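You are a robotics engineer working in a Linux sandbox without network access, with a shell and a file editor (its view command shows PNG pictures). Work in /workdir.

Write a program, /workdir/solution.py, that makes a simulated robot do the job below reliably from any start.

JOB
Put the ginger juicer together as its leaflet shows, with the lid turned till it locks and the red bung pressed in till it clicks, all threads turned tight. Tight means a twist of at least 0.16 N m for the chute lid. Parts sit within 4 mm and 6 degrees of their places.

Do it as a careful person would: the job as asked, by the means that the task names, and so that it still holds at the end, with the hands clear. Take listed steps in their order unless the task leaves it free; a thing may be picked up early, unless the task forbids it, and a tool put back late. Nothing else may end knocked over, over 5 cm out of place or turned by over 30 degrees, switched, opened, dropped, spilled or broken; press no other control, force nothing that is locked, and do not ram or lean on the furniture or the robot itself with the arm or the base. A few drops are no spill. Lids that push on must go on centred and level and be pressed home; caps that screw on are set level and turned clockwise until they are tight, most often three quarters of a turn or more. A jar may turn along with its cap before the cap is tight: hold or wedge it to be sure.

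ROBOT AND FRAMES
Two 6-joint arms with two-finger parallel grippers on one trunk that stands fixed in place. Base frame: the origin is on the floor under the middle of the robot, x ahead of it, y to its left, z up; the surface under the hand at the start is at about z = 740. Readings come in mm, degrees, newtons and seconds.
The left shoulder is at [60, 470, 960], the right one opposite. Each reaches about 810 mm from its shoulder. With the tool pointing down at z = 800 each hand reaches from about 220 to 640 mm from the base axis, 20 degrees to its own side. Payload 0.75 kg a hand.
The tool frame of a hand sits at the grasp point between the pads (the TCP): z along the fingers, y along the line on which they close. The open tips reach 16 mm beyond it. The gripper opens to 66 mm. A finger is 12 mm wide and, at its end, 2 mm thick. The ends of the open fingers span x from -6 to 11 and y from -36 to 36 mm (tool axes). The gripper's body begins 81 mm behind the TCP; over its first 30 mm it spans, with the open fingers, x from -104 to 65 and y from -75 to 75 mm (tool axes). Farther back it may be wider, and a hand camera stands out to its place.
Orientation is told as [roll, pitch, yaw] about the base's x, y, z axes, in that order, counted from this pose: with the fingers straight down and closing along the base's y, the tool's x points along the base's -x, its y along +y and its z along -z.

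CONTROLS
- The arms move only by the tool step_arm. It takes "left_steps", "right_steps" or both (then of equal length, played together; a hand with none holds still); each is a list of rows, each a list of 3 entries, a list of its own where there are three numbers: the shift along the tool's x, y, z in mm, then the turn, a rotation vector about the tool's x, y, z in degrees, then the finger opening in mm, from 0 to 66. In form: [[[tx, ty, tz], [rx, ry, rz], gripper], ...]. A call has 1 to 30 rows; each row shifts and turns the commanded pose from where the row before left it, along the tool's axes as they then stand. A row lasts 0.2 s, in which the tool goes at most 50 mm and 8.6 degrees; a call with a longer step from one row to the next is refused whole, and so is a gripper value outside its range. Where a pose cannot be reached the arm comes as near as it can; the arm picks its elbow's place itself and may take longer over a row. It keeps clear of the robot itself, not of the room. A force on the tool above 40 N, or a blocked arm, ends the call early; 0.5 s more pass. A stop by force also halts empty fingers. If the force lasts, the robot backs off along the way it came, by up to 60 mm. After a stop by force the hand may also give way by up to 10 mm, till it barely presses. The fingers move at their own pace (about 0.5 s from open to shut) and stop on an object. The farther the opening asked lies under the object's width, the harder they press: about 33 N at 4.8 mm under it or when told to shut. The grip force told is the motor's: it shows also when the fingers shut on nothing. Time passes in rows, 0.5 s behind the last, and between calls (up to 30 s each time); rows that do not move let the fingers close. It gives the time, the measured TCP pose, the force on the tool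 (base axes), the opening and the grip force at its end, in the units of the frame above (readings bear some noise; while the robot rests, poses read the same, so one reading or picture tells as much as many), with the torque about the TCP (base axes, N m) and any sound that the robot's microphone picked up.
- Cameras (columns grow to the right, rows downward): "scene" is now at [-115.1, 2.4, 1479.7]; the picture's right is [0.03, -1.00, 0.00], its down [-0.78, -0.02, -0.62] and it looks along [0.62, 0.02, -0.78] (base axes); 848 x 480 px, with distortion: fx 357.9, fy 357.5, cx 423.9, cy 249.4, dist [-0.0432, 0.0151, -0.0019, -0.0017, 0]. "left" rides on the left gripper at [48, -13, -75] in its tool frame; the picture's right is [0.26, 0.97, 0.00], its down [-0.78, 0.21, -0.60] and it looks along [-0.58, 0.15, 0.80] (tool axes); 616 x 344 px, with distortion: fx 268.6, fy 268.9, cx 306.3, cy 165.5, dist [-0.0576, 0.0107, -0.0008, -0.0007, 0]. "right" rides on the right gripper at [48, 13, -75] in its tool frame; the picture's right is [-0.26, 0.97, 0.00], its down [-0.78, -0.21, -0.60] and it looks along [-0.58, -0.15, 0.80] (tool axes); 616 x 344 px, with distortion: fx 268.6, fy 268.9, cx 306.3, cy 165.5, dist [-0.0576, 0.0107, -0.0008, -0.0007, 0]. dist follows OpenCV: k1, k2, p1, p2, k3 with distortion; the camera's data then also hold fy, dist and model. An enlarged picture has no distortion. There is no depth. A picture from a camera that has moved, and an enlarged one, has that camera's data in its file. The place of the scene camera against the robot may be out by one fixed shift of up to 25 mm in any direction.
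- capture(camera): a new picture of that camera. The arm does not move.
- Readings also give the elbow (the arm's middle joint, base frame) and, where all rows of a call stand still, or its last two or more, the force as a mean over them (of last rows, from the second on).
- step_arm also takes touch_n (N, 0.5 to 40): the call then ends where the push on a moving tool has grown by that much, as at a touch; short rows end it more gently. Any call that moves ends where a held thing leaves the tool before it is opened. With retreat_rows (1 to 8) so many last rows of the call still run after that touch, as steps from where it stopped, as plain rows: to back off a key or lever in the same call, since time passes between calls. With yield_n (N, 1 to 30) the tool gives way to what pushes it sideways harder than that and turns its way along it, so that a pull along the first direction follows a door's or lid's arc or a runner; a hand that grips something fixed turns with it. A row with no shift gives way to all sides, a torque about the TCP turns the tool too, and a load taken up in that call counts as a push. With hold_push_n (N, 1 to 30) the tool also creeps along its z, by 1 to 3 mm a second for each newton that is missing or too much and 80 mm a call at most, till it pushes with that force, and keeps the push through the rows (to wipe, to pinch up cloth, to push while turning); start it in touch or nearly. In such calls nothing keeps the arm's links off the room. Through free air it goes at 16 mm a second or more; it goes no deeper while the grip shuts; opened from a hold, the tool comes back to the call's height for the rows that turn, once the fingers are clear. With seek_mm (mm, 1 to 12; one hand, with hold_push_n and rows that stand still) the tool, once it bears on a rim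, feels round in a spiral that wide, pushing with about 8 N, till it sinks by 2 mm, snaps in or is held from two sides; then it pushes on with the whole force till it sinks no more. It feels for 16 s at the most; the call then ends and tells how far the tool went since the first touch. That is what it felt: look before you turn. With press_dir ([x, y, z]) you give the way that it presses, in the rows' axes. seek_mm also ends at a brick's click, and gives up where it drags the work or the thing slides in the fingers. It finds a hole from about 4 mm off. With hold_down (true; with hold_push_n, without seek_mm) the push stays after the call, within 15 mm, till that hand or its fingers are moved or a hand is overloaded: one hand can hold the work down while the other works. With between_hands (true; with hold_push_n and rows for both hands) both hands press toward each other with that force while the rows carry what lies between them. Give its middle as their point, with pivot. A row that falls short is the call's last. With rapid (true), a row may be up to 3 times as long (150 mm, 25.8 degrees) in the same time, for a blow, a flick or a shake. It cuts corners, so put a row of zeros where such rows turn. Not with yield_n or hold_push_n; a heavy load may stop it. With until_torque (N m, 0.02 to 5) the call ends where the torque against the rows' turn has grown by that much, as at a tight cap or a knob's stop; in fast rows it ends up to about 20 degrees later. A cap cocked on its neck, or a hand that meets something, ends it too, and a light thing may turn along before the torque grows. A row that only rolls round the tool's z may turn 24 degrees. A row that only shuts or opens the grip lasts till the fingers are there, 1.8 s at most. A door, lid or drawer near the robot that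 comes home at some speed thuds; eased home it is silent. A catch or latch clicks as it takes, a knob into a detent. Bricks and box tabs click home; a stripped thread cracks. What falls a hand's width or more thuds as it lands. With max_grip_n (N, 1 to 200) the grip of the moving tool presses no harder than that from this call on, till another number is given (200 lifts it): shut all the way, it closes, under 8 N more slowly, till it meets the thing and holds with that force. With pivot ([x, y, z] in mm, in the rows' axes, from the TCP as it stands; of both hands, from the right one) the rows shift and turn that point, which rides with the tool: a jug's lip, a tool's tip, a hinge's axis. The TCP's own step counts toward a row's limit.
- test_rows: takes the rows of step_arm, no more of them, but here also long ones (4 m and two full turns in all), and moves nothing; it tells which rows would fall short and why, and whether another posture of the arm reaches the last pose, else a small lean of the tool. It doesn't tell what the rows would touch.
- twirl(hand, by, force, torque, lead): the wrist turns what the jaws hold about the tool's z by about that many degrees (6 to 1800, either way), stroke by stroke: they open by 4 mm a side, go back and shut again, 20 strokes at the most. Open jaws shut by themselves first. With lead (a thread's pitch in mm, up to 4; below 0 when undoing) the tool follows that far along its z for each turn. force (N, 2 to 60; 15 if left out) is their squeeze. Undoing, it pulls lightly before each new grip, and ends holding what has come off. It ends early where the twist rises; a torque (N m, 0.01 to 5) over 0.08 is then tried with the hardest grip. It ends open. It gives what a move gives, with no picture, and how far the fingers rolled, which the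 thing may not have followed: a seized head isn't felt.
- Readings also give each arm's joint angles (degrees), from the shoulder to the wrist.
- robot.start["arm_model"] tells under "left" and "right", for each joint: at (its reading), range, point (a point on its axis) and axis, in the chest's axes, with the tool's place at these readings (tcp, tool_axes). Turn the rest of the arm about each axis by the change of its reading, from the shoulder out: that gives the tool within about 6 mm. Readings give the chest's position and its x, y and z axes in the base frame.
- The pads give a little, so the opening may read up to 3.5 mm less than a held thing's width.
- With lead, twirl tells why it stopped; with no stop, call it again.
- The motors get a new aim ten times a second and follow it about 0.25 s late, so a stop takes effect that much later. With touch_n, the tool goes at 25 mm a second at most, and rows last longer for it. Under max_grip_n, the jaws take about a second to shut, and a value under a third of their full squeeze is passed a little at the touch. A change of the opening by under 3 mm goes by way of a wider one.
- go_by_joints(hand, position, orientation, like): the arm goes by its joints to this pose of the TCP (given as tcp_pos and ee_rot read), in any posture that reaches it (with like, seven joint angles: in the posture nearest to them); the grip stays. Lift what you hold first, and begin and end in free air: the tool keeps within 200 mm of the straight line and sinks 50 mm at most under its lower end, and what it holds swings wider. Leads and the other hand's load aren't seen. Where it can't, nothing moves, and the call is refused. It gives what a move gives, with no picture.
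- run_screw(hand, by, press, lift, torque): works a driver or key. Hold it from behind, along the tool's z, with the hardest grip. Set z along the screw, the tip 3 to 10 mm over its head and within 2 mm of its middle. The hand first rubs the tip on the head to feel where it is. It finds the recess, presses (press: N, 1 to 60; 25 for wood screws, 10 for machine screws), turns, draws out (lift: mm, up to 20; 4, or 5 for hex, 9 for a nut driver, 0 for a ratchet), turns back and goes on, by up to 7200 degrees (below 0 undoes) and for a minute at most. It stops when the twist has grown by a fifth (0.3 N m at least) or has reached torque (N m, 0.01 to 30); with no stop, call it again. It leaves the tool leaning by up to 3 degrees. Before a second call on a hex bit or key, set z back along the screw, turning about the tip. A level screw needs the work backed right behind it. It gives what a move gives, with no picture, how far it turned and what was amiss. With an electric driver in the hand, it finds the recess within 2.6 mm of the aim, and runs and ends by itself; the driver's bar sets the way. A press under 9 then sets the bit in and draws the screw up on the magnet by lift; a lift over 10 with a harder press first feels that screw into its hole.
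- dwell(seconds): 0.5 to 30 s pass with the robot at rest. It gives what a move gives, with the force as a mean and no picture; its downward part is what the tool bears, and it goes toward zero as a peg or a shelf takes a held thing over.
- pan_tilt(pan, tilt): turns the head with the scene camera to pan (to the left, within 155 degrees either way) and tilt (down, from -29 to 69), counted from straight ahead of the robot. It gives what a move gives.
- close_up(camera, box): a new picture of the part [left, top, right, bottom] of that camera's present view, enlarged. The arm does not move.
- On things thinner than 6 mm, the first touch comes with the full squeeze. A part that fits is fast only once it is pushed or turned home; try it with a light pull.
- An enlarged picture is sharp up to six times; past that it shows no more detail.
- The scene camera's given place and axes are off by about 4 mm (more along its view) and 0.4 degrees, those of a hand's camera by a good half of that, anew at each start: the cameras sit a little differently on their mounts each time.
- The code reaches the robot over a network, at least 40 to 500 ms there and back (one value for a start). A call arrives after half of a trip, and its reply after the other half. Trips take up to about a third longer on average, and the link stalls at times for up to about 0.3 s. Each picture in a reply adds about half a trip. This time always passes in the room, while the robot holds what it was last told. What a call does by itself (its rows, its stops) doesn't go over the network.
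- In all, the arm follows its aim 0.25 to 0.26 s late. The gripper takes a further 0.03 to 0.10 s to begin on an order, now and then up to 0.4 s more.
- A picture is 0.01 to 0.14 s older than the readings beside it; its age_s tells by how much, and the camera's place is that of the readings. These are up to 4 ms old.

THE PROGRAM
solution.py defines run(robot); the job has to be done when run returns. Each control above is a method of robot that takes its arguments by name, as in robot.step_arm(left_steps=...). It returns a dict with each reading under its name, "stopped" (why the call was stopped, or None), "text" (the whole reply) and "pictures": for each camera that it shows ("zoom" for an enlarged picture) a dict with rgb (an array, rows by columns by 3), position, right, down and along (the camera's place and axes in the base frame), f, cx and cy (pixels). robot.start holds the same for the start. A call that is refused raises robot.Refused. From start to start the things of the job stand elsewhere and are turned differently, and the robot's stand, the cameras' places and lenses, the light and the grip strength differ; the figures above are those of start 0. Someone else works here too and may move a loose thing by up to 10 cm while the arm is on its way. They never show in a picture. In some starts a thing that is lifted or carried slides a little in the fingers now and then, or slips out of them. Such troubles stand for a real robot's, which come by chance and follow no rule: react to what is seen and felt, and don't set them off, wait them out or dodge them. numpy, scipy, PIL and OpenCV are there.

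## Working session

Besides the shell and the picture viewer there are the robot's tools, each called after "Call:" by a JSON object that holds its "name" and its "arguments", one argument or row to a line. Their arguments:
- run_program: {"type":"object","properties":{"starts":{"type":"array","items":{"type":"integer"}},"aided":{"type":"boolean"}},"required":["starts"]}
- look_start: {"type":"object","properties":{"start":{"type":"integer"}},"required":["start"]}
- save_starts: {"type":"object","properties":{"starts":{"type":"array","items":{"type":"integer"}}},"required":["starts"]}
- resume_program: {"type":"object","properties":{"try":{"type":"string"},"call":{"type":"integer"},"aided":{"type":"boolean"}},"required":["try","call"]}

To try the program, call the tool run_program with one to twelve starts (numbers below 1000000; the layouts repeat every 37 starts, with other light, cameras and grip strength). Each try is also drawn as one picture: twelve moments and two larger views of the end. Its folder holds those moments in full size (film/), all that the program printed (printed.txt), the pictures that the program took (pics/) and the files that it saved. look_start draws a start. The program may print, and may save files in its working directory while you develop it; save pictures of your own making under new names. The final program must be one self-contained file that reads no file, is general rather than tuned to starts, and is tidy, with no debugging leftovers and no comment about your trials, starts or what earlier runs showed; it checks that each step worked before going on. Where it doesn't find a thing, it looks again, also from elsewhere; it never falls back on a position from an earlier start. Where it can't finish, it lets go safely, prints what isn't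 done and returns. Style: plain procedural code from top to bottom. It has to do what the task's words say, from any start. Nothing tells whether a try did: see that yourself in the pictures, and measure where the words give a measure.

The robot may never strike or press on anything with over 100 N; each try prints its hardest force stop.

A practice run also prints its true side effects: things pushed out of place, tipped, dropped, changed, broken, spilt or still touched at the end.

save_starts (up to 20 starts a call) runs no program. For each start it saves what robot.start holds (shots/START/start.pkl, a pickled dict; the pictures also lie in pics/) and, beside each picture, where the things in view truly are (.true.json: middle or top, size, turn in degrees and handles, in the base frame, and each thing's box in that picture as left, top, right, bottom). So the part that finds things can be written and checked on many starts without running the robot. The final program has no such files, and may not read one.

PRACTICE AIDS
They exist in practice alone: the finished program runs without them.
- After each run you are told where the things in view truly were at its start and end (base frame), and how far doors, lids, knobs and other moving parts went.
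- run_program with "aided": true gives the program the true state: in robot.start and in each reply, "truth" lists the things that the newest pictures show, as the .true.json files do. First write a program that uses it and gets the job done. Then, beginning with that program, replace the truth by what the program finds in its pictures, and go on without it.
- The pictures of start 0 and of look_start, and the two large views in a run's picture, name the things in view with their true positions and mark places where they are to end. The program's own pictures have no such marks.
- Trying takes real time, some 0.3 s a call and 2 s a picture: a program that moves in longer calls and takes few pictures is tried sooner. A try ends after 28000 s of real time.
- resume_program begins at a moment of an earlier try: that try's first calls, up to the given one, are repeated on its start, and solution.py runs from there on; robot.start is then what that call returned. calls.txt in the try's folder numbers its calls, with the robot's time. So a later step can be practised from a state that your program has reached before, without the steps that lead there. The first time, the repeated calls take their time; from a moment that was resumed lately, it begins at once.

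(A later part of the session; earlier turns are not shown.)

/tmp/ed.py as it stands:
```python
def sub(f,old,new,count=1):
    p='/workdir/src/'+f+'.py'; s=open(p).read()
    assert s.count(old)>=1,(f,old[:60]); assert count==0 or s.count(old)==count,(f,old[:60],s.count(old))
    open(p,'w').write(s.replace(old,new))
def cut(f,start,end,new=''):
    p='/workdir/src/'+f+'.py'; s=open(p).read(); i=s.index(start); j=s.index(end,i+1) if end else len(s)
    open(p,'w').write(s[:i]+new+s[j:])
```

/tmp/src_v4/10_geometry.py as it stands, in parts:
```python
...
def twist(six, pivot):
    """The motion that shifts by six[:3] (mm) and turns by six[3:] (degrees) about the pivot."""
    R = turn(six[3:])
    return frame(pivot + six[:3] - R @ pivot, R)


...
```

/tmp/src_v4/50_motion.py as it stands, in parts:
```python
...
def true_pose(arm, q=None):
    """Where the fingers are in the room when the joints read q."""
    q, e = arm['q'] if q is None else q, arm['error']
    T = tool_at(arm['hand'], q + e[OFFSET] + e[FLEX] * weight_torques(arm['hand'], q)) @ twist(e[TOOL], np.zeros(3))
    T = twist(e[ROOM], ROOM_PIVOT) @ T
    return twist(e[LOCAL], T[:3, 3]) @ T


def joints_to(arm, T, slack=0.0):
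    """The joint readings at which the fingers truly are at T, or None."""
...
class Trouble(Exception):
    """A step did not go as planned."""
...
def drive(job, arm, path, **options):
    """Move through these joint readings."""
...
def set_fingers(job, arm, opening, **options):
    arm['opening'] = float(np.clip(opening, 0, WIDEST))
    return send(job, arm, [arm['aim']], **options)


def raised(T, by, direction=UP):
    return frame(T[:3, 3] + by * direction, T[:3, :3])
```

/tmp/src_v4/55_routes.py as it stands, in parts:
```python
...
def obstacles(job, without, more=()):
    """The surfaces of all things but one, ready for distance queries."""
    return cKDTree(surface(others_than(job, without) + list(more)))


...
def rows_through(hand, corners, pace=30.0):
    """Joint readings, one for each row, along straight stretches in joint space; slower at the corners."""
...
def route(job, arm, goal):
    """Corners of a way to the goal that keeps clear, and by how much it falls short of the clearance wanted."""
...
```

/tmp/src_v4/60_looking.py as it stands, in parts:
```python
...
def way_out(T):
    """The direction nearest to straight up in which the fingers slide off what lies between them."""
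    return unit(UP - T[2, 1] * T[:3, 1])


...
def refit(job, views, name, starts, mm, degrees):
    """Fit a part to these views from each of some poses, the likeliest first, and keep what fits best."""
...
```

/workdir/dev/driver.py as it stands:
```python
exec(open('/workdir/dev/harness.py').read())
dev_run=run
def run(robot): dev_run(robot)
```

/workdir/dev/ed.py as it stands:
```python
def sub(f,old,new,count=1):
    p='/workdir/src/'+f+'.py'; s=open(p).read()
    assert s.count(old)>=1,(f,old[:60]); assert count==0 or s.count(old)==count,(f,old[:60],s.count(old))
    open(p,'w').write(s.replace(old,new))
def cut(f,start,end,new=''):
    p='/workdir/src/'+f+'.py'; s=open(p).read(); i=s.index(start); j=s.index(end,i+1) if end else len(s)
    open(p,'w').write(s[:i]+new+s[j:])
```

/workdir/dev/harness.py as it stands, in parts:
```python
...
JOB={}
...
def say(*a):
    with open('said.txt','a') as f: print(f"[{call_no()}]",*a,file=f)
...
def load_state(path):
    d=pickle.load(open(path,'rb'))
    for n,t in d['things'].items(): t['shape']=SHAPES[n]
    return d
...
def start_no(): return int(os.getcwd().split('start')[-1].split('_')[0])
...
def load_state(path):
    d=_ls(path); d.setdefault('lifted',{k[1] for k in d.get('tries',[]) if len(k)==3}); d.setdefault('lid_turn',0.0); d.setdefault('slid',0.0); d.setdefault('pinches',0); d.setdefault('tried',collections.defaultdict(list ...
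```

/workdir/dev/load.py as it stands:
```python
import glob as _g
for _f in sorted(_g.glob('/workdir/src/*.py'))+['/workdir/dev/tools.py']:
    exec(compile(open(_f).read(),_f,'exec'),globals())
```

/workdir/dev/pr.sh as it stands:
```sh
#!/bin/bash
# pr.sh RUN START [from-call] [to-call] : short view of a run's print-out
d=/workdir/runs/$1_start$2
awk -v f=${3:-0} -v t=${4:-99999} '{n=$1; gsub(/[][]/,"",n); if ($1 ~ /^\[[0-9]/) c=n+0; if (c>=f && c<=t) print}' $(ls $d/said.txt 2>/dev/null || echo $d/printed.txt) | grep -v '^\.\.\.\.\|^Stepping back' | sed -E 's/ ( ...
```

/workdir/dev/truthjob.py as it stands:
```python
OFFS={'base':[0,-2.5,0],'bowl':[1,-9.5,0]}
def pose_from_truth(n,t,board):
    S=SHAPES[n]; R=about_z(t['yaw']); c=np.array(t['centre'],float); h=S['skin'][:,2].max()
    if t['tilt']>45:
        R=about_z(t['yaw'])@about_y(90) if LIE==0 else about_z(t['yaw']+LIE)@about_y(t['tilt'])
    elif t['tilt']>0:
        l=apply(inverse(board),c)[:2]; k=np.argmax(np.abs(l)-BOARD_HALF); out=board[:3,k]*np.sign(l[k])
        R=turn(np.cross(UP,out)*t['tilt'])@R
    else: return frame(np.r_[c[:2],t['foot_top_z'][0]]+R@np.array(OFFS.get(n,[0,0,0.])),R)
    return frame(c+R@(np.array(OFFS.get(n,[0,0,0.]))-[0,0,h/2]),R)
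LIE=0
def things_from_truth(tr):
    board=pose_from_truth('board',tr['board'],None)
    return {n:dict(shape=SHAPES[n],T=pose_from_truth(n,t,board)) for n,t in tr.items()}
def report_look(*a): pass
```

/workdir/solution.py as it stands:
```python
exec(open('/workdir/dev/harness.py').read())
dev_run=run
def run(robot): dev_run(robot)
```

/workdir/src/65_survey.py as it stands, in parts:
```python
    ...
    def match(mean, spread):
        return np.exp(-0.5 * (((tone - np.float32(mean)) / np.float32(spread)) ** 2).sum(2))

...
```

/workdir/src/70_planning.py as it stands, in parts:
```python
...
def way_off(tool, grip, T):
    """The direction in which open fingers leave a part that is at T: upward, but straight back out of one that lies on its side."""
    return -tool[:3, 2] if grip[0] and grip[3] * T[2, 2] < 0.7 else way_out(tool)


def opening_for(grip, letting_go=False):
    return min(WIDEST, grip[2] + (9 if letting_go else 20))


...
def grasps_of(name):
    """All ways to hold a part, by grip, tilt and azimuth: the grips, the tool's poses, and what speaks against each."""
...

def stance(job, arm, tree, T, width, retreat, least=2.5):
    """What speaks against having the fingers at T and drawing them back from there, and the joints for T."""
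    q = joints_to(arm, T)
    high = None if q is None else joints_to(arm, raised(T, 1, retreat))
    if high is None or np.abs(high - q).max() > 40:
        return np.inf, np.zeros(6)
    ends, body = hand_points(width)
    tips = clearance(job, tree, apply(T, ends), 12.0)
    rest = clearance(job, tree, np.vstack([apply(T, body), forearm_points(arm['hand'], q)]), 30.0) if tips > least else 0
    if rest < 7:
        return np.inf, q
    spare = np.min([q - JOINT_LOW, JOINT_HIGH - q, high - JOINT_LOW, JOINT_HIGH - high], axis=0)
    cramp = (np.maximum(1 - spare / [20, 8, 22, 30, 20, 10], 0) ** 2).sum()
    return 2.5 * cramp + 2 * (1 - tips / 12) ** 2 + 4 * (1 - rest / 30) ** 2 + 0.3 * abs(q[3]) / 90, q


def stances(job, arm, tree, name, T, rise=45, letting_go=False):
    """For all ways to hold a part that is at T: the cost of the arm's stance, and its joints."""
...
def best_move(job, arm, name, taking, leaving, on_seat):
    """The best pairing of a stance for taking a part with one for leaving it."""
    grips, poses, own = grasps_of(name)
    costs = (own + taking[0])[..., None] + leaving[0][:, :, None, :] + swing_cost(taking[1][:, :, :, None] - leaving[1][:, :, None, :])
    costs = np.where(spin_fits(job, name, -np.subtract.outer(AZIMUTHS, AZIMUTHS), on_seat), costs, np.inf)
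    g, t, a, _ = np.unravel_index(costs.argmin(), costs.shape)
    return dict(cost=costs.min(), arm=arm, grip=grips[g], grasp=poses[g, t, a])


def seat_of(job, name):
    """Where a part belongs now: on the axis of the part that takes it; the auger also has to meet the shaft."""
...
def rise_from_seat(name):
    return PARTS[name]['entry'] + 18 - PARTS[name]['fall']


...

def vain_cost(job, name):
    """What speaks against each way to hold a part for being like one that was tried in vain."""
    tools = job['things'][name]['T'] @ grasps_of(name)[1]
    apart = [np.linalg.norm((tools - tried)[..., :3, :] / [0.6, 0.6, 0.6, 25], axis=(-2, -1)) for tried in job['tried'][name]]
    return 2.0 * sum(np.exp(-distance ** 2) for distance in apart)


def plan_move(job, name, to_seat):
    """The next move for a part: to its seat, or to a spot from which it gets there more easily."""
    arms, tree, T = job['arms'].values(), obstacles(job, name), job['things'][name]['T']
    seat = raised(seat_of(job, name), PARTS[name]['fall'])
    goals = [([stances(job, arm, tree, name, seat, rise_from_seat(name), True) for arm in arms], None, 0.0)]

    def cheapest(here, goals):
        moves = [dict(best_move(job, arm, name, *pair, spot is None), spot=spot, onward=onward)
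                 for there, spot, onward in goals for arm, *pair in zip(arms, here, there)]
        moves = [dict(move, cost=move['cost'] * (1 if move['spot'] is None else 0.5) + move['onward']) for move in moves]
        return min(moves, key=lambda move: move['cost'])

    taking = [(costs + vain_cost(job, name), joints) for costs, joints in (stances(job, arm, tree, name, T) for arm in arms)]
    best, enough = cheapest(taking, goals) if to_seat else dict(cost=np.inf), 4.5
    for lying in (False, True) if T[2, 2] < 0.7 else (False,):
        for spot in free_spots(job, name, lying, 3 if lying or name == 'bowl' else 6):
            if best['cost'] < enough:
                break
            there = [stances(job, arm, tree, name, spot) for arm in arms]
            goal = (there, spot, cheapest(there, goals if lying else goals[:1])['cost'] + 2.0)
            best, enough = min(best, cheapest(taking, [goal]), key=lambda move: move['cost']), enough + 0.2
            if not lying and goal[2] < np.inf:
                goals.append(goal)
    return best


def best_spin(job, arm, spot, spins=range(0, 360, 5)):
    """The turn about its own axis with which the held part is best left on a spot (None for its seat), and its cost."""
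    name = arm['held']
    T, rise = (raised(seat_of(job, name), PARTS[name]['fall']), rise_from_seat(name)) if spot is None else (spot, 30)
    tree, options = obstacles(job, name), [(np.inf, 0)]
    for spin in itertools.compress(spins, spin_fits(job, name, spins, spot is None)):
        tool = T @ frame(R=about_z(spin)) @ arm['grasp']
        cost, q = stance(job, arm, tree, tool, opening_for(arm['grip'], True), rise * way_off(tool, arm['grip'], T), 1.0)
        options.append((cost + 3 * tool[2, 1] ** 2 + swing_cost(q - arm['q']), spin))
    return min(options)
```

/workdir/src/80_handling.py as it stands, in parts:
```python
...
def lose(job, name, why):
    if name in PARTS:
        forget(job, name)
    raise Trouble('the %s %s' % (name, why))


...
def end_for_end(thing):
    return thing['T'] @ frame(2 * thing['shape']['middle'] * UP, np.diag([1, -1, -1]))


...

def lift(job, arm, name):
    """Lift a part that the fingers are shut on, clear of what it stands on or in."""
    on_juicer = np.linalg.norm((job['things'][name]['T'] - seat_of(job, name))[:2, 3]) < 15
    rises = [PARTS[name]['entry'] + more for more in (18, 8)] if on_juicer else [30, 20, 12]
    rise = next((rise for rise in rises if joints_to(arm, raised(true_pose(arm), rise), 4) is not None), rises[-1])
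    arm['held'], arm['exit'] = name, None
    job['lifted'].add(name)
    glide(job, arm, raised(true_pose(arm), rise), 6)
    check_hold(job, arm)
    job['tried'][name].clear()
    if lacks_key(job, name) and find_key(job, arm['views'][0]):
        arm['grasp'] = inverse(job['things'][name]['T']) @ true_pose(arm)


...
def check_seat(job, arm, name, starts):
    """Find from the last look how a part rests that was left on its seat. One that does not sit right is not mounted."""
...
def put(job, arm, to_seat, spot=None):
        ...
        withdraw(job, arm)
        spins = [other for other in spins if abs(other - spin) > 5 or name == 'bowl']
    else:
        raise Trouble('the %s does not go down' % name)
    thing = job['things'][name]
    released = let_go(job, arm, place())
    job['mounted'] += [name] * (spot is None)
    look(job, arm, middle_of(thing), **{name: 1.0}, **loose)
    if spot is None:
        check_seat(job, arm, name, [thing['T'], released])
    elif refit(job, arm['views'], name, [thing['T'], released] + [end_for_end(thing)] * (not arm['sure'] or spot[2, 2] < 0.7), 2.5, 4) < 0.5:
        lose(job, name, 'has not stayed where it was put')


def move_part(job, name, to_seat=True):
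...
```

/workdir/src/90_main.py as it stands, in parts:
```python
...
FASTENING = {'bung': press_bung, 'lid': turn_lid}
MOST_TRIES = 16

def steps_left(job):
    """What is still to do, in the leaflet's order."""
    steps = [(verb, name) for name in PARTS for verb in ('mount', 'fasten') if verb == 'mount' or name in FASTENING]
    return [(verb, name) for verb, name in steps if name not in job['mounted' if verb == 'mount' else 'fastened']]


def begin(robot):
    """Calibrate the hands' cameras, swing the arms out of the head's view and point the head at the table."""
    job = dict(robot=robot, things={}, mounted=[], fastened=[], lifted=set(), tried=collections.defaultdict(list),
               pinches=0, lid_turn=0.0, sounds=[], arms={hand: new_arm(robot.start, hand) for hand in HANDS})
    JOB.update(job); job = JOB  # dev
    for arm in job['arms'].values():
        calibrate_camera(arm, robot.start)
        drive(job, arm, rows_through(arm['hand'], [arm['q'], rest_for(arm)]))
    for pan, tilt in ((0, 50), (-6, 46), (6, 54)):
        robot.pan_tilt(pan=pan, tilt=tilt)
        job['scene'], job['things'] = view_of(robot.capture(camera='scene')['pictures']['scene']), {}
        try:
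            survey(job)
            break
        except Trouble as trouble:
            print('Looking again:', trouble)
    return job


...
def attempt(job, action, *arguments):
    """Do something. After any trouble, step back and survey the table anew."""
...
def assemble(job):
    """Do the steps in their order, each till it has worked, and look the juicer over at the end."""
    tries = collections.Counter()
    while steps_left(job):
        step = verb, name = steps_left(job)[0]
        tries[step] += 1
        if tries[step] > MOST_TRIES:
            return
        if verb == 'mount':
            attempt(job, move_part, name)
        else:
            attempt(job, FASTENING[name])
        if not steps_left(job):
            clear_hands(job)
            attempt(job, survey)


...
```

```bash
cd /workdir; python - <<'E'
exec(open('/workdir/dev/ed.py').read())
sub('80_handling',"""    if spot is None:
        check_seat(job, arm, name, [thing['T'], released])
    elif refit(job, arm['views'], name, [thing['T'], released] + [end_for_end(thing)] * (not arm['sure'] or spot[2, 2] < 0.7), 2.5, 4) < 0.5:
        lose(job, name, 'has not stayed where it was put')
""","""    if spot is None:
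        return check_seat(job, arm, name, [thing['T'], released])
    if refit(job, arm['views'], name, [thing['T'], released], 2.5, 4) < 0.62:
        if refit(job, arm['views'], name, [thing['T'], end_for_end(thing)], 2.5, 4) < 0.5:
            lose(job, name, 'has not stayed where it was put')
""")
E
grep -a "PLAN bowl\|hold\|held" runs/045_start102/said.txt | grep -v look | cut -c1-160 | head -30; bash dev/pr.sh 045 61 | grep -B12 -A8 "held thing left" | cut -c1-200 | head -50; cat src/55_routes.py | sed -n 36,140p
```

```text
[170] PLAN bowl left (-42.7, 54.5, 3.7, 1) tilt 37 cost 6.3 relay [399. -59. 752.] 1.0
[207] PLAN bowl right (42.7, 54.5, 3.7, 1) tilt 44 cost 3.8 
[237] PLAN bowl right (42.7, 54.5, 3.7, 1) tilt 44 cost 3.8 
[265] PLAN bowl right (42.7, 54.5, 3.7, 1) tilt 44 cost 3.8 
[295] PLAN bowl right (42.7, 54.5, 3.7, 1) tilt 44 cost 3.8 
[324] PLAN bowl right (42.7, 54.5, 3.7, 1) tilt 44 cost 3.9 
[352] PLAN bowl right (42.7, 54.5, 3.7, 1) tilt 44 cost 3.9 
[380] PLAN bowl right (42.7, 54.5, 3.7, 1) tilt 44 cost 3.9 
[409] PLAN bowl right (42.7, 54.5, 3.7, 1) tilt 44 cost 3.9 
[437] PLAN bowl right (42.7, 54.5, 3.7, 1) tilt 44 cost 3.9 
[467] PLAN bowl right (42.7, 54.5, 3.7, 1) tilt 44 cost 3.9 
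[495] PLAN bowl right (42.7, 54.5, 3.7, 1) tilt 44 cost 3.9 
[524] PLAN bowl right (42.7, 54.5, 3.7, 1) tilt 44 cost 3.9 
[554] PLAN bowl right (42.7, 54.5, 3.7, 1) tilt 44 cost 4.0 
[582] PLAN bowl right (42.7, 54.5, 3.7, 1) tilt 44 cost 4.0 
[613] PLAN bowl right (42.7, 54.5, 3.7, 1) tilt 44 cost 4.0 
[299] seated? strainer [-0.01 -0.83 -0.35] 0.11204613791721445
[299] STEP move_part ['auger'] 112
[299] PLAN auger right (0, 49, 16.0, 1) tilt 37 cost 2.0 
[301] look r all=0.86/237 shift [-0.3 -0. -0.7 -0. 0.1 0.] auger: e [1.5 1.7 -0.4] tilt 0.0/0 foot 752.0
[301] key 70.5 0.42 0.08 1.0 -108 auger:[316.0, 95.0, 780.0] y-105 t0 [752.0, 807.0]
[302] STEP move_part ['auger'] 113
[302] PLAN auger right (0, 49, 16.0, 1) tilt 37 cost 2.1 
[304] look r all=0.90/230 shift [-0.3 0.1 -0.6 -0.2 -0. -0.] auger: e [1.4 1.3 -0.4] tilt 0.0/0 foot 752.0
[306] look r all=0.91/225 shift [-0.2 -0. -0.2 -0. -0.1 -0.1] auger: e [1.2 1.3 -0.4] tilt 0.0/0 foot 752.0
[307] take miss [0.07 0.8 0.44]
[308] width 14.8
[310] look r shift [-0.1 -0. 0. -0. 0. -0.] auger: e [2.2 1.3 0.5] tilt 0.2/0 foot 779.0
[311] TROUBLE a move was stopped: stopped in row 9 (right hand): the held thing left the tool; the commanded pose is now the measured one ['heard: thud, thud, thud', 'stopped in row 9 (right hand): th
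[313] look r auger=0.16/55 all=0.89/246 shift [0.4 0.2 0. 0. -0. 0.1] auger: e [-13.2 -316.1 943.] tilt 1.2/0 foot 0.0
[314] hold 0.0 (0.15518118192599398, 55)
[321] board [1.0, 1.0] [473.24 -47.77 740.]
[321] juicer [0.77]
[321] SURVEY missing ['auger'] fix [4.94 7.57] lid:e4 holder:e4
[321] STEP move_part ['auger'] 119
[323] look r strai=0.65/92 all=0.79/1403 shift [-0.6 -0.8 0. 0.1 -0.1 -0.1] 
[323] SURVEY missing ['auger'] fix [4.94 7.57] lid:e4 holder:e4
def other_arm(job, arm):
    return job['arms'][HANDS[arm['hand'] == 'left']]


def clearance(job, tree, points, far=45.0):
    points = points[points[:, 2] < tree.maxes[2] + far]
    if not len(points):
        return far
    nearest = tree.query(points, distance_upper_bound=far)[0].min()
    return float(min(far, nearest, (points[:, 2] - ground_under(job, points)).min()))


@functools.lru_cache(64)
def hand_points(width):
    """Surface points in the tool's frame: of the finger ends, and of the rest of the hand."""
    return (surface(finger_bodies(np.eye(4), width, FINGER_ENDS)),
            surface(finger_bodies(np.eye(4), width, FINGER_ROOTS) + [dict(shape=PALM, T=np.eye(4))]))


def forearm_points(hand, q):
    return apply(links(hand, q)[1], LIMB['skin'][:, :3])


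def lifted_to(arm, q, height):
    """The same hand pose at a greater height, drawn back towards the shoulder as far as that needs."""
    T = true_pose(arm, q)
    if height <= T[2, 3]:
        return q
    back = unit((SHOULDER[arm['hand']] - T[:3, 3]) * [1, 1, 0])
    for retreat in np.arange(0, 160, 15):
        high = joints_to(arm, raised(raised(T, height - T[2, 3]), retreat, back), 4)
        if high is not None and np.abs(high - q).max() < 90 and high[2] > min(q[2] - 1, 33):
            return high
    return q


def rows_through(hand, corners, pace=30.0):
    """Joint readings, one for each row, along straight stretches in joint space; slower at the corners."""
    path = []
    for a, b in zip(corners, corners[1:]):
        if np.abs(b - a).max() < 0.01:
            continue
        poses = [tool_at(hand, a + (b - a) * s) for s in np.linspace(0, 1, 13)]
        longest = max(max(np.linalg.norm(B[:3, 3] - A[:3, 3]) / pace, np.linalg.norm(turn_of(B[:3, :3] @ A[:3, :3].T)) / 6.5)
                      for A, B in zip(poses, poses[1:]))
        weights = np.r_[0.4, np.ones(int(12 * longest)), 0.6, 0.3]
        path += [a + (b - a) * s for s in np.cumsum(weights) / weights.sum()]
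    return path or [corners[-1]]


def route(job, arm, goal):
    """Corners of a way to the goal that keeps clear, and by how much it falls short of the clearance wanted."""
    tree = obstacles(job, arm['held'], arm_bodies(other_arm(job, arm)))
    points = np.vstack(hand_points(max(arm['opening'], arm['width'])))
    if arm['held']:
        points = np.vstack([points, apply(inverse(arm['grasp']), SHAPES[arm['held']]['skin'][::3, :3])])

    def room_at(q):
        return clearance(job, tree, np.vstack([apply(true_pose(arm, q), points), forearm_points(arm['hand'], q)]))

    ends = [(true_pose(arm, q)[:3, 3], max(room_at(q), 1.0)) for q in (arm['q'], goal)]
    ways = []
    for height in (0, 850, 890, 930, 970, 1010, 1060, 1120, 1180):
        corners = [arm['q'], lifted_to(arm, arm['q'], height), lifted_to(arm, goal, height), goal]
        shortfall = 0.0
        for q in rows_through(arm['hand'], corners, 20.0):
            place = true_pose(arm, q)[:3, 3]
            wanted = min(32.0, *[0.7 * room + 0.2 * np.linalg.norm(place - end) for end, room in ends])
            shortfall = max(shortfall, 1 - room_at(q) / wanted)
            if ways and shortfall >= min(way[1] for way in ways):
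                break
        ways.append((corners, shortfall))
        if shortfall <= 0:
            break
    return min(ways, key=lambda way: way[1])


def travel(job, arm, goal):
    """Go through free air to these joint readings."""
    if goal is None:
        raise Trouble('a pose is out of reach')
    corners, shortfall = route(job, arm, goal)
    if shortfall > 0.6:
        raise Trouble('there is no clear way')
    reply = drive(job, arm, rows_through(arm['hand'], corners))
    if reply['stopped']:
        raise Trouble('a move was stopped: %s' % reply['stopped'])


def rest_for(arm):
    """Joints that keep the arm out of the head camera's view and out of the other arm's way."""
    rest = joints_for(arm['hand'], frame([215, np.sign(SHOULDER[arm['hand']][1]) * 520, 1120], TOOL_DOWN))
    rest[5] = np.clip(arm['q'][5], -150, 150)
    return rest


def park(job, arm):
    if np.abs(rest_for(arm) - arm['q']).max() > 4:
        travel(job, arm, rest_for(arm))
```

```bash
cd /workdir; bash dev/pr.sh 045 102 207 240 | grep -v nudge | cut -c1-200 | head -30; cd /tmp/w; cat > /tmp/t3.py <<'E'
exec(open('/workdir/dev/harness.py').read()); exec(open('/workdir/dev/pics.py').read())
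L=pickle.load(open('/workdir/runs/045_start61/log.pkl','rb'))
for i in (309,311): print(L[i][2]['right_tcp_pos'], len(L[i][1]['right_steps']))
job=load_state('/workdir/runs/045_start102/state237.pkl'); JOB.update(job)
m=plan_move(job,'bowl',True); arm=m['arm']; print(m['cost'],arm['hand'],m['grip'])
seat=seat_of(job,'bowl'); tree=obstacles(job,'bowl')
for sw in (-6,-4,-2,0,2,4,6):
  for ro in (-2,0,2):
    g=m['grasp']@twist(np.r_[0,0,0,ro,sw,0],PAD); tool=seat@g
    q=joints_to(arm,tool,30); h=joints_to(arm,raised(tool,rise_from_seat('bowl'),way_out(tool)),30)
    print(sw,ro,round(stance(job,arm,tree,tool,opening_for(m['grip'],True),rise_from_seat('bowl')*way_out(tool),1.0)[0],1),None if q is None else q.round(),None if h is None else h.round())
print(JOINT_LOW,JOINT_HIGH)
E
python /tmp/t3.py
```

```text
[207] board [1.0, 1.0] [513.02 34.55 740.]
[207] juicer [0.9]
[207] SURVEY missing [] fix [16.83 -2.01] 
[207] STEP move_part ['bowl'] 93
[207] PLAN bowl right (42.7, 54.5, 3.7, 1) tilt 44 cost 3.8 
[209] look r all=0.88/546 shift [-0.4 -0.1 0.5 0. 0.1 -0.1] bowl: e [-0. 0.1 -0.3] tilt 0.0/0 foot 752.0
[212] look r all=0.89/448 shift [0. -0. 0.1 -0. 0.1 -0.] bowl: e [0.1 0.1 -0.3] tilt 0.0/0 foot 752.0
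[214] take miss [-0.77 -0.59 -0.27]
[215] width 4.2
[217] look r all=0.86/196 shift [0.2 0.2 -0.1 -0.1 -0.1 0.] bowl: e [-0.4 -0.1 -0.1] tilt 1.3/1 foot 778.0
[219] look r all=0.93/253 shift [-0.1 0.3 -0.2 0. -0. -0.] bowl: e [-0.2 -0.7 -0.1] tilt 0.3/0 foot 769.0
[220] hover miss [-1.33 -0.55 -1.38]
[221] look r all=0.93/194 shift [0.1 -0.1 -0.2 0. -0. 0.] bowl: e [0.2 -0.7 -0.6] tilt 0.1/0 foot 758.0
[221] hover miss [-1.06 -0.42 2.7]
[223] look r all=0.89/146 shift [-0.1 -0. -0. -0. -0. -0.1] bowl: e [0.5 -0.6 -0.6] tilt 0.2/0 foot 752.0
[223] seat miss bowl [-0.64 -0.35 -0.37]
[228] look r bung=0.57/22 all=0.86/785 shift [0.1 0. 0.5 0. 0.1 -0.1] bowl: e [0.5 -0.4 -0.3] tilt 0.0/0 foot 752.0
[228] TROUBLE Traceback (most recent call last):
 File "/workdir/src/90_main.py", line 53, in attempt
 return action(job, *arguments)
 File "/workdir/src/80_handling.py", line 306, in move_part
 put(job, arm, to_seat, move['spot'])
 ~~~^^^^^^^^^^^^^^^^^^^^^^^^^^^^^^^^^
 File "/workdir/src/80_handling.py", line 277, in put
 elif refit(job, arm['views'], name, [thing['T'], released] + [end_for_end(thing)] * (not arm['sure'] or spot[2, 2] < 0.7), 2.5, 4) < 0.5:
 ~~~~~~~~~~~~~~~~~~~~~^~~~~~~~~~~~~~~~~~~~~~~~~~~~~~~~~~~~~~~
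TypeError: can't multiply sequence by non-int of type 'numpy.bool'
 ['5.46 times; it has an f, cx and cy of its own']
[237] board [1.0, 1.0] [513.05 34.55 740.]
[237] juicer [0.9]
[310.9, 87.2, 832.3] 6
[312.1, 93.0, 996.4] 23
3.776898868145723 right (42.7, 54.5, 3.7, 1)
-6 -2 inf None None
-6 0 inf None None
-6 2 inf None None
-4 -2 inf None None
-4 0 inf [  42.   65.   18.  -10.   59. -164.] None
-4 2 inf [  42.   63.   22.   -7.   56. -166.] None
-2 -2 inf [  43.   61.   27.  -14.   53. -160.] None
-2 0 inf [  42.   60.   30.  -12.   51. -162.] None
-2 2 inf [  42.   59.   31.   -9.   49. -165.] None
0 -2 inf [  43.   58.   34.  -16.   47. -158.] [  43.   60.   22.  -14.   57. -161.]
0 0 2.5 [  43.   57.   36.  -13.   45. -161.] [  43.   58.   26.  -12.   54. -163.]
0 2 2.6 [  42.   57.   37.  -10.   44. -163.] [  42.   57.   28.   -9.   52. -165.]
2 -2 1.2 [  43.   56.   39.  -18.   42. -156.] [  43.   56.   31.  -16.   50. -159.]
2 0 1.0 [  43.   55.   41.  -15.   41. -159.] [  43.   55.   33.  -13.   48. -161.]
2 2 1.2 [  42.   55.   42.  -11.   39. -162.] [  42.   54.   35.  -10.   47. -164.]
4 -2 0.5 [  43.   54.   43.  -21.   38. -153.] [  44.   53.   37.  -18.   45. -157.]
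4 0 0.3 [  43.   54.   45.  -17.   37. -156.] [  43.   53.   39.  -15.   43. -159.]
4 2 0.5 [  42.   53.   46.  -13.   35. -160.] [  42.   52.   40.  -11.   42. -162.]
6 -2 0.2 [  44.   53.   47.  -24.   34. -150.] [  44.   52.   42.  -21.   41. -154.]
6 0 0.1 [  43.   53.   48.  -20.   33. -154.] [  43.   51.   43.  -17.   39. -157.]
6 2 0.1 [  42.   52.   49.  -16.   31. -158.] [  42.   50.   44.  -13.   38. -161.]
[-150.  -95.   24. -165.   12. -169.] [150.  69. 165. 165. 122. 169.]
```

```bash
cd /workdir; python - <<'E'
exec(open('/workdir/dev/ed.py').read())
sub('70_planning','''def stance(job, arm, tree, T, width, retreat, least=2.5):
    """What speaks against having the fingers at T and drawing them back from there, and the joints for T."""
    q = joints_to(arm, T)
    high = None if q is None else joints_to(arm, raised(T, 1, retreat))''','''def stance(job, arm, tree, T, width, retreat, least=2.5, slack=0.0):
    """What speaks against having the fingers at T and drawing them back from there, and the joints for T."""
    q = joints_to(arm, T, slack)
    high = None if q is None else joints_to(arm, raised(T, 1, retreat), slack)''')
sub('70_planning',"rise * way_off(tool, arm['grip'], T), 1.0)","rise * way_off(tool, arm['grip'], T), 1.0, 3.0)")
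sub('70_planning',"""    g, t, a, _ = np.unravel_index(costs.argmin(), costs.shape)
    return dict(cost=costs.min(), arm=arm, grip=grips[g], grasp=poses[g, t, a])""","""    g, t, a, b = np.unravel_index(costs.argmin(), costs.shape)
    return dict(cost=costs.min(), arm=arm, grip=grips[g], grasp=poses[g, t, a], release=poses[g, t, b])""")
cut('70_planning','def vain_cost','def plan_move','''def shunning(tried, name, T, found):
    """Stances at T, made dearer where the hand's pose is like one of those that were tried in vain."""
    apart = [np.linalg.norm((T @ grasps_of(name)[1] - pose)[..., :3, :] / [0.6, 0.6, 0.6, 25], axis=(-2, -1)) for pose in tried]
    return found[0] + 2.0 * sum(np.exp(-distance ** 2) for distance in apart), found[1]


''')
sub('70_planning',"""    goals = [([stances(job, arm, tree, name, seat, rise_from_seat(name), True) for arm in arms], None, 0.0)]
""","""    leaving = [stances(job, arm, tree, name, seat, rise_from_seat(name), True) for arm in arms]
    goals = [([shunning(job['brought'][name][1:], name, seat, found) for found in leaving], None, 0.0)]
""")
sub('70_planning',"""    taking = [(costs + vain_cost(job, name), joints) for costs, joints in (stances(job, arm, tree, name, T) for arm in arms)]
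""","""    taking = [shunning(job['tried'][name], name, T, stances(job, arm, tree, name, T)) for arm in arms]
""")
sub('80_handling',"""        lift(job, arm, name)
        put(job""","""        lift(job, arm, name)
        if move['spot'] is None:
            job['brought'][name].append(seat_of(job, name) @ move['release'])
        put(job""")
sub('90_main',"""lifted=set(), tried=collections.defaultdict(list),
               pinches=0, lid_turn=0.0, sounds=[], arms=""","""lifted=set(), pinches=0, lid_turn=0.0, sounds=[],
               tried=collections.defaultdict(list), brought=collections.defaultdict(list),
               arms=""")
sub('90_main',"        tries[step] += 1\n","        tries[step] += 1 if name in job['things'] else 3\n")
sub('90_main',"MOST_TRIES = 16","MOST_TRIES = 20")
E
sed -i "s/d.setdefault('tried',collections.defaultdict(list));/d.setdefault('tried',collections.defaultdict(list)); d.setdefault('brought',collections.defaultdict(list));/" dev/harness.py
bash dev/pr.sh 045 121 | grep -B10 -A8 "no clear way" | cut -c1-200 | head -40;  bash dev/pr.sh 045 115 | grep -B6 -A1 "not in the hand" | cut -c1-200 | head -40;  bash dev/pr.sh 045 66 | grep -B6 -A1 "not in the hand" | cut -c1-200 | head -40; grep -a -A1 "seat miss bung" runs/045_*/said.txt | grep -o "045_start[0-9]*\|tilt [0-9.]*/[0-9]* foot 8.*" | tr '\n' ' '
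```

```text
 elif refit(job, arm['views'], name, [thing['T'], released] + [end_for_end(thing)] * (not arm['sure'] or spot[2, 2] < 0.7), 2.5, 4) < 0.5:
 ~~~~~~~~~~~~~~~~~~~~~^~~~~~~~~~~~~~~~~~~~~~~~~~~~~~~~~~~~~~~
TypeError: can't multiply sequence by non-int of type 'numpy.bool'
 ['5.95 times; it has an f, cx and cy of its own']
[52] board [0.99, 0.99] [427.06 16.39 740.]
[52] juicer [0.93]
[52] gone juice cup
[52] SURVEY missing [] fix [3.81 13.29] 
[52] STEP move_part ['juice cup'] 91
[52] PLAN juice cup right (-26.9, 67, 3.0, 1) tilt 44 cost 5.8 relay [374. 90. 752.] 1.0
[52] TROUBLE there is no clear way ['2.91 times; it has an f, cx and cy of its own']
[58] board [0.99, 0.99] [427.09 16.39 740.]
[58] juicer [0.92]
[58] SURVEY missing [] fix [3.81 13.29] 
[58] STEP move_part ['juice cup'] 112
[58] PLAN juice cup right (-26.9, 67, 3.0, 1) tilt 44 cost 6.4 relay [374. 90. 752.] 1.0
[62] look r board=0.58/21 all=0.86/2013 shift [1. 0.4 -0. -0.2 -0.3 -0.4] juice cup: e [0.1 -0.5 0.1] tilt 89.9/90 foot 746.0
[62] refit juice cup [(145, 0.92, ([403.6, -89.1, 779.9]), 89.9), (77, 0.84, ([340.2, -125.1, 779.7]), 89.7)]
[63] look r board=0.58/21 base=0.66/160 pulp =0.60/128 all=0.77/718 shift [-0. 0. 0. -0. 0. -0.] juice cup: e [0.2 -0.6 -0.1] tilt 89.6/90 foot 746.0
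[481] look r all=0.90/601 shift [0.2 0.2 0.2 -0. 0.1 0.] pusher: e [-0.6 -0.3 0.6] tilt 81.6/82 foot 725.0
[482] nudge [0.06 0.49 0.35]
[483] take miss [0.35 0.62 0.77]
[484] width 23.0
[486] look r pushe=0.66/85 all=0.91/43 shift [0. -0.5 0.1 -0.1 -0.2 -0.1] pusher: e [1. -11.2 4.8] tilt 61.4/82 foot 725.0
[487] hold 0.0 (0.6590558611841636, 85)
[487] TROUBLE the pusher is not in the hand []
[496] board [0.98, 0.98] [526.72 33.35 740.]
[209] look r all=0.88/772 shift [-0.3 -0.1 0.2 -0. -0. -0.] bowl: e [-0. 0.1 -0.3] tilt 0.0/0 foot 752.0
[211] look r all=0.87/503 shift [-0.1 0.3 0.2 -0.2 0. 0.1] bowl: e [0.2 0. -0.3] tilt 0.0/0 foot 752.0
[213] take miss [0.57 -0.17 0.16]
[214] width 3.4
[216] look r all=0.90/347 shift [-0.1 -0. -0.2 0.2 -0. -0.1] bowl: e [-0.1 0.3 -1.2] tilt 0.2/0 foot 752.0
[217] hold 0.0 (0.9243043294919238, 215)
[217] TROUBLE the bowl is not in the hand []
[227] board [0.99, 0.99] [513.82 -9.42 740.]
045_start114 045_start114 tilt 0.2/1 foot 884.0 045_start115 045_start115 045_start115 045_start115 tilt 0.1/16 foot 879.0 045_start115 045_start115 tilt 0.1/8 foot 883.0 045_start121 045_start121 045_start121 045_start121 tilt 0.2/5 foot 883.0 045_start57 045_start57 045_start57 045_start57 tilt 0.1/6 foot 883.0 045_start59 045_start59 tilt 0.1/1 foot 884.0 045_start61 045_start61 tilt 0.2/2 foot 884.0 045_start66 045_start66 045_start66 045_start66 tilt 0.2/0 foot 885.0 045_start80 045_start80 045_start80 045_start80 tilt 0.1/1 foot 886.0 045_start83 045_start83 045_start83 045_start83 tilt 0.1/1 foot 884.0 045_start90 045_start90 045_start90 045_start90 tilt 0.0/2 foot 884.0 045_start99 045_start99 045_start99 045_start99 tilt 0.0/2 foot 884.0 
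```

```bash
cd /workdir; cat > /tmp/b.py <<'E'
import pickle, numpy as np, re, sys, glob
for d in sorted(sum((glob.glob(f'/workdir/runs/{r}_start*') for r in sys.argv[1:]),[])):
    log=pickle.load(open(d+'/log.pkl','rb'))
    for l in open(d+'/said.txt'):
        m=re.match(r'\[(\d+)\] seat miss bung (.*)',l)
        if not m: continue
        c=int(m[1]); h=next(iter(log[c][2]['pictures']))
        tb=lambda i,n='spout bung':[t for t in log[i][2].get('truth',[]) if t['name']==n]
        if not tb(c) or tb(c)[0]['foot_top_z'][0]<800: continue
        e=next(i for i in range(c+1,c+8) if log[i][0]=='capture')
        P=[np.array(log[i][2][h+'_tcp_pos']) for i in range(c-1,e) if h+'_tcp_pos' in log[i][2]]
        bw=tb(c,'juicing bowl')
        print(d[-12:],h[0],'miss',m[2].replace('  ',' '),'before',tb(c)[0]['centre'],'bowl tilt',bw[0]['tilt'] if bw else '','moves',[(p-P[0]).round(1).tolist() for p in P[1:]],'after',tb(e)[0]['centre'],tb(e)[0]['tilt'])
E
python /tmp/b.py 045 044
```

```text
044_start111 l miss [0.53 0.1 0.7 ] before [554.0, 64.0, 896.0] bowl tilt 0 moves [[0.0, 0.1, -4.5], [0.4, 0.0, 31.2]] after [554.0, 64.0, 896.0] 2
044_start112 r miss [-0.33 0.46 1.11] before [542.0, 7.0, 896.0] bowl tilt 0 moves [[-0.2, -0.5, 0.7], [0.1, 0.3, 36.1]] after [542.0, 7.0, 896.0] 2
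044_start114 r miss [-0.73 0.09 1.83] before [559.0, 5.0, 896.0] bowl tilt 0 moves [[-1.3, -1.6, -6.5], [-1.6, -1.7, 33.3]] after [565.0, 4.0, 894.0] 31
044_start114 r miss [-0.12 -0.74 -0.52] before [564.0, 3.0, 894.0] bowl tilt 4 moves [[-0.9, -0.9, -7.0], [0.1, 0.7, 37.1]] after [556.0, 3.0, 895.0] 28
044_start114 r miss [ 1.88 -1.59 2.42] before [565.0, 2.0, 896.0] bowl tilt 0 moves [[-2.0, 0.6, -4.2], [-1.5, 1.7, 33.1]] after [560.0, 5.0, 894.0] 17
044_start114 r miss [ 0.05 -0.71 -0.42] before [560.0, 3.0, 893.0] bowl tilt 2 moves [[-0.3, -1.4, -5.8], [-1.9, 1.5, 30.8]] after [560.0, 5.0, 895.0] 3
044_start117 l miss [0.32 0.62 1.58] before [608.0, 18.0, 895.0] bowl tilt 0 moves [[0.0, 0.0, -0.9], [1.1, 0.0, 35.0]] after [608.0, 18.0, 895.0] 2
044_start121 l miss [ 0.57 0.65 -0.99] before [490.0, 108.0, 894.0] bowl tilt 2 moves [[0.1, 0.1, -0.8], [2.1, 1.3, 31.9]] after [490.0, 107.0, 895.0] 5
044_start124 l miss [1.51 0.67 1.19] before [550.0, 337.0, 895.0] bowl tilt 1 moves [[-0.4, 0.5, -3.1], [-0.2, 1.9, 31.5]] after [550.0, 337.0, 895.0] 1
044_start133 r miss [-1.55 0.24 0.01] before [475.0, 33.0, 894.0] bowl tilt 1 moves [[0.0, -0.2, -0.3], [-0.7, 0.3, 35.0]] after [476.0, 32.0, 895.0] 2
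044_start138 r miss [-0.11 0.25 3.1 ] before [601.0, -34.0, 897.0] bowl tilt 0 moves [[0.7, -0.4, -1.1], [0.6, 0.2, 40.2]] after [600.0, -34.0, 897.0] 3
044_start141 l miss [ 1.25 -0.15 1.13] before [491.0, 210.0, 895.0] bowl tilt 0 moves [[-0.2, 0.5, -2.4], [0.6, 0.6, 33.9]] after [491.0, 210.0, 895.0] 1
044_start143 l miss [ 1.96 1.1 -2.29] before [540.0, 47.0, 892.0] bowl tilt 5 moves [[-1.9, 1.4, -0.8], [0.2, -0.1, 39.5]] after [539.0, 44.0, 895.0] 8
044_start146 r miss [-1.51 0.02 0.41] before [466.0, 119.0, 895.0] bowl tilt 1 moves [[0.5, -1.2, -2.7], [0.9, -1.9, 35.2]] after [467.0, 118.0, 895.0] 2
045_start114 r miss [-0.49 -1.42 0.84] before [559.0, 5.0, 895.0] bowl tilt 0 moves [[-0.7, 0.1, 0.3], [-0.8, 0.1, 0.5], [-0.2, 1.7, 37.3]] after [559.0, 5.0, 895.0] 1
045_start115 l miss [1.88 0.93 2.24] before [633.0, 119.0, 896.0] bowl tilt 1 moves [[-0.1, 0.2, -0.1], [-0.2, 0.4, 0.0], [0.7, 1.2, 29.0]] after [628.0, 120.0, 893.0] 16
045_start115 l miss [0.69 1.59 0.34] before [636.0, 119.0, 893.0] bowl tilt 4 moves [[-0.1, -0.1, 0.5], [-0.2, -0.2, 0.5], [-2.8, -1.5, 34.9]] after [634.0, 117.0, 895.0] 8
045_start121 l miss [ 0.64 -0.65 0.09] before [491.0, 107.0, 895.0] bowl tilt 1 moves [[0.1, 0.4, -1.6], [0.4, 0.8, -1.6], [1.5, 0.0, 31.3]] after [491.0, 107.0, 895.0] 5
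/045_start57 l miss [ 0.89 0.59 -2.51] before [567.0, 131.0, 892.0] bowl tilt 5 moves [[-0.5, 0.2, 0.0], [0.5, -0.2, 0.4], [-0.1, 0.4, 34.3]] after [566.0, 129.0, 895.0] 6
/045_start59 r miss [-0.44 0.42 1. ] before [471.0, 27.0, 894.0] bowl tilt 1 moves [[0.0, -0.3, 0.5], [0.2, -0.2, 0.9], [-0.5, 0.5, 36.1]] after [472.0, 26.0, 895.0] 1
/045_start61 r miss [-0.76 0.69 -0.79] before [543.0, 29.0, 894.0] bowl tilt 2 moves [[0.2, 0.2, 0.1], [0.1, 0.8, 0.1], [-0.3, 0.7, 34.1]] after [544.0, 28.0, 895.0] 2
/045_start66 l miss [ 1.91 -0.01 -0.6 ] before [557.0, 87.0, 894.0] bowl tilt 2 moves [[0.3, -0.1, 3.2], [0.3, -0.2, 3.9], [-0.1, 0.7, 38.2]] after [557.0, 87.0, 895.0] 0
/045_start80 l miss [0.42 0.24 1.02] before [607.0, 19.0, 896.0] bowl tilt 0 moves [[0.0, 0.1, 0.9], [0.0, 0.1, 1.0], [0.0, -0.5, 37.2]] after [608.0, 19.0, 897.0] 1
/045_start83 l miss [ 1.07 0.87 -1.22] before [592.0, 158.0, 894.0] bowl tilt 2 moves [[0.0, -0.6, 1.2], [1.3, -0.4, 1.5], [0.4, 0.7, 35.2]] after [593.0, 157.0, 895.0] 1
/045_start90 l miss [ 0.66 -0.36 1.86] before [532.0, 53.0, 896.0] bowl tilt 0 moves [[0.3, -0.1, -1.0], [0.2, -0.1, -0.8], [0.3, -0.8, 35.1]] after [532.0, 53.0, 895.0] 2
/045_start99 l miss [ 1.16 -0.05 -0.68] before [569.0, 162.0, 894.0] bowl tilt 1 moves [[0.3, -1.0, 3.9], [0.3, -0.7, 3.8], [1.3, -0.6, 37.4]] after [570.0, 161.0, 895.0] 2
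```

```bash
cd /workdir; grep -a -h -B40 "TROUBLE.*held thing left\|TROUBLE.*not in the hand" runs/03[5-9]_*/said.txt runs/04*/said.txt | grep -a "PLAN\|TROUBLE.*held thing\|TROUBLE.*not in the hand" | awk '/PLAN/{p=$3" "$4} /TROUBLE/{print p, $0}' | sed -E 's/a move was stopped: stopped//; s/: the held.*//' | cut -c1-90 | tr '\n' ';'; cat >> dev/harness.py <<'E'
if globals().get('DROPS'):
    real_travel=travel; real_hunt=hunt
    def travel(job,arm,goal):
        n=arm['held']; rng=np.random.default_rng([start_no(),list(PARTS).index(n) if n in PARTS else 0])
        if n in DROPS and n not in job.setdefault('dropped',set()) and goal is not None and rng.random()<DROPS[n]:
            job['dropped'].add(n)
            rows=rows_through(arm['hand'],route(job,arm,goal)[0]); k=max(1,int(rng.uniform(0.1,0.85)*len(rows)))
            drive(job,arm,rows[:k]); at=true_pose(arm)[:3,3].round()
            arm['opening']=min(arm['width']+10,66); drive(job,arm,rows[k:k+1] or rows[-1:]); set_fingers(job,arm,0)
            raise Trouble(f'INJECTED DROP of {n} at {at}')
        return real_travel(job,arm,goal)
    real_assemble=assemble
    def assemble(job):
        for _ in range(4):
            real_assemble(job)
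            left=steps_left(job)
            if not left or left[0][1] in('bowl','lid'): return
            n=left[0][1]; say('GIVEN UP',n); print('GIVEN UP',n)
            for arm in job['arms'].values():
                if arm['held']: attempt(job,put,arm,False)
            if n in job['things']: job['things']['junk '+n]=job['things'][n]
            job['things'][n]=dict(shape=SHAPES[n],T=seat_of(job,n)); job['mounted'].append(n); job['fastened'].append(n); job.setdefault('phantom',set()).add(n)
    real_has_gone=has_gone
    def has_gone(job,view,name): return name not in job.get('phantom',()) and real_has_gone(job,view,name)
E
printf "DROPS={'juice cup':0.15,'pulp cup':0.3,'sieve':0.4,'bowl':0.4,'bung':0.4,'cage':0.5,'strainer':0.5,'auger':0.5,'lid':0.5,'hopper':0.5,'pusher':0.4}\n" > solution.py; cat dev/driver.py >> solution.py; cd /tmp/w; python -c "
exec(open('/workdir/solution.py').read()); print('ok')"
```

```text
sieve left [102] TROUBLE  in row 9 (left hand);bowl left [135] TROUBLE the bowl is not in the hand [];cage left [243] TROUBLE the cage is not in the hand ['stopped in row 1 (left hand);auger left [269] TROUBLE  in row 8 (left hand);hopper left [374] TROUBLE  in row 9 (left hand);juice cup [48] TROUBLE the juice cup is not in the hand ['stopped in row 1 (left hand);strainer right [274] TROUBLE the strainer is not in the hand ['stopped in row 1 (right han;juice cup [38] TROUBLE  in row 13 (right hand);pulp cup [71] TROUBLE  in row 8 (right hand);sieve left [107] TROUBLE  in row 9 (left hand);strainer left [288] TROUBLE the strainer is not in the hand [];pusher right [487] TROUBLE the pusher is not in the hand [];auger right [311] TROUBLE  in row 9 (right hand);bowl right [217] TROUBLE the bowl is not in the hand [];ok
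```

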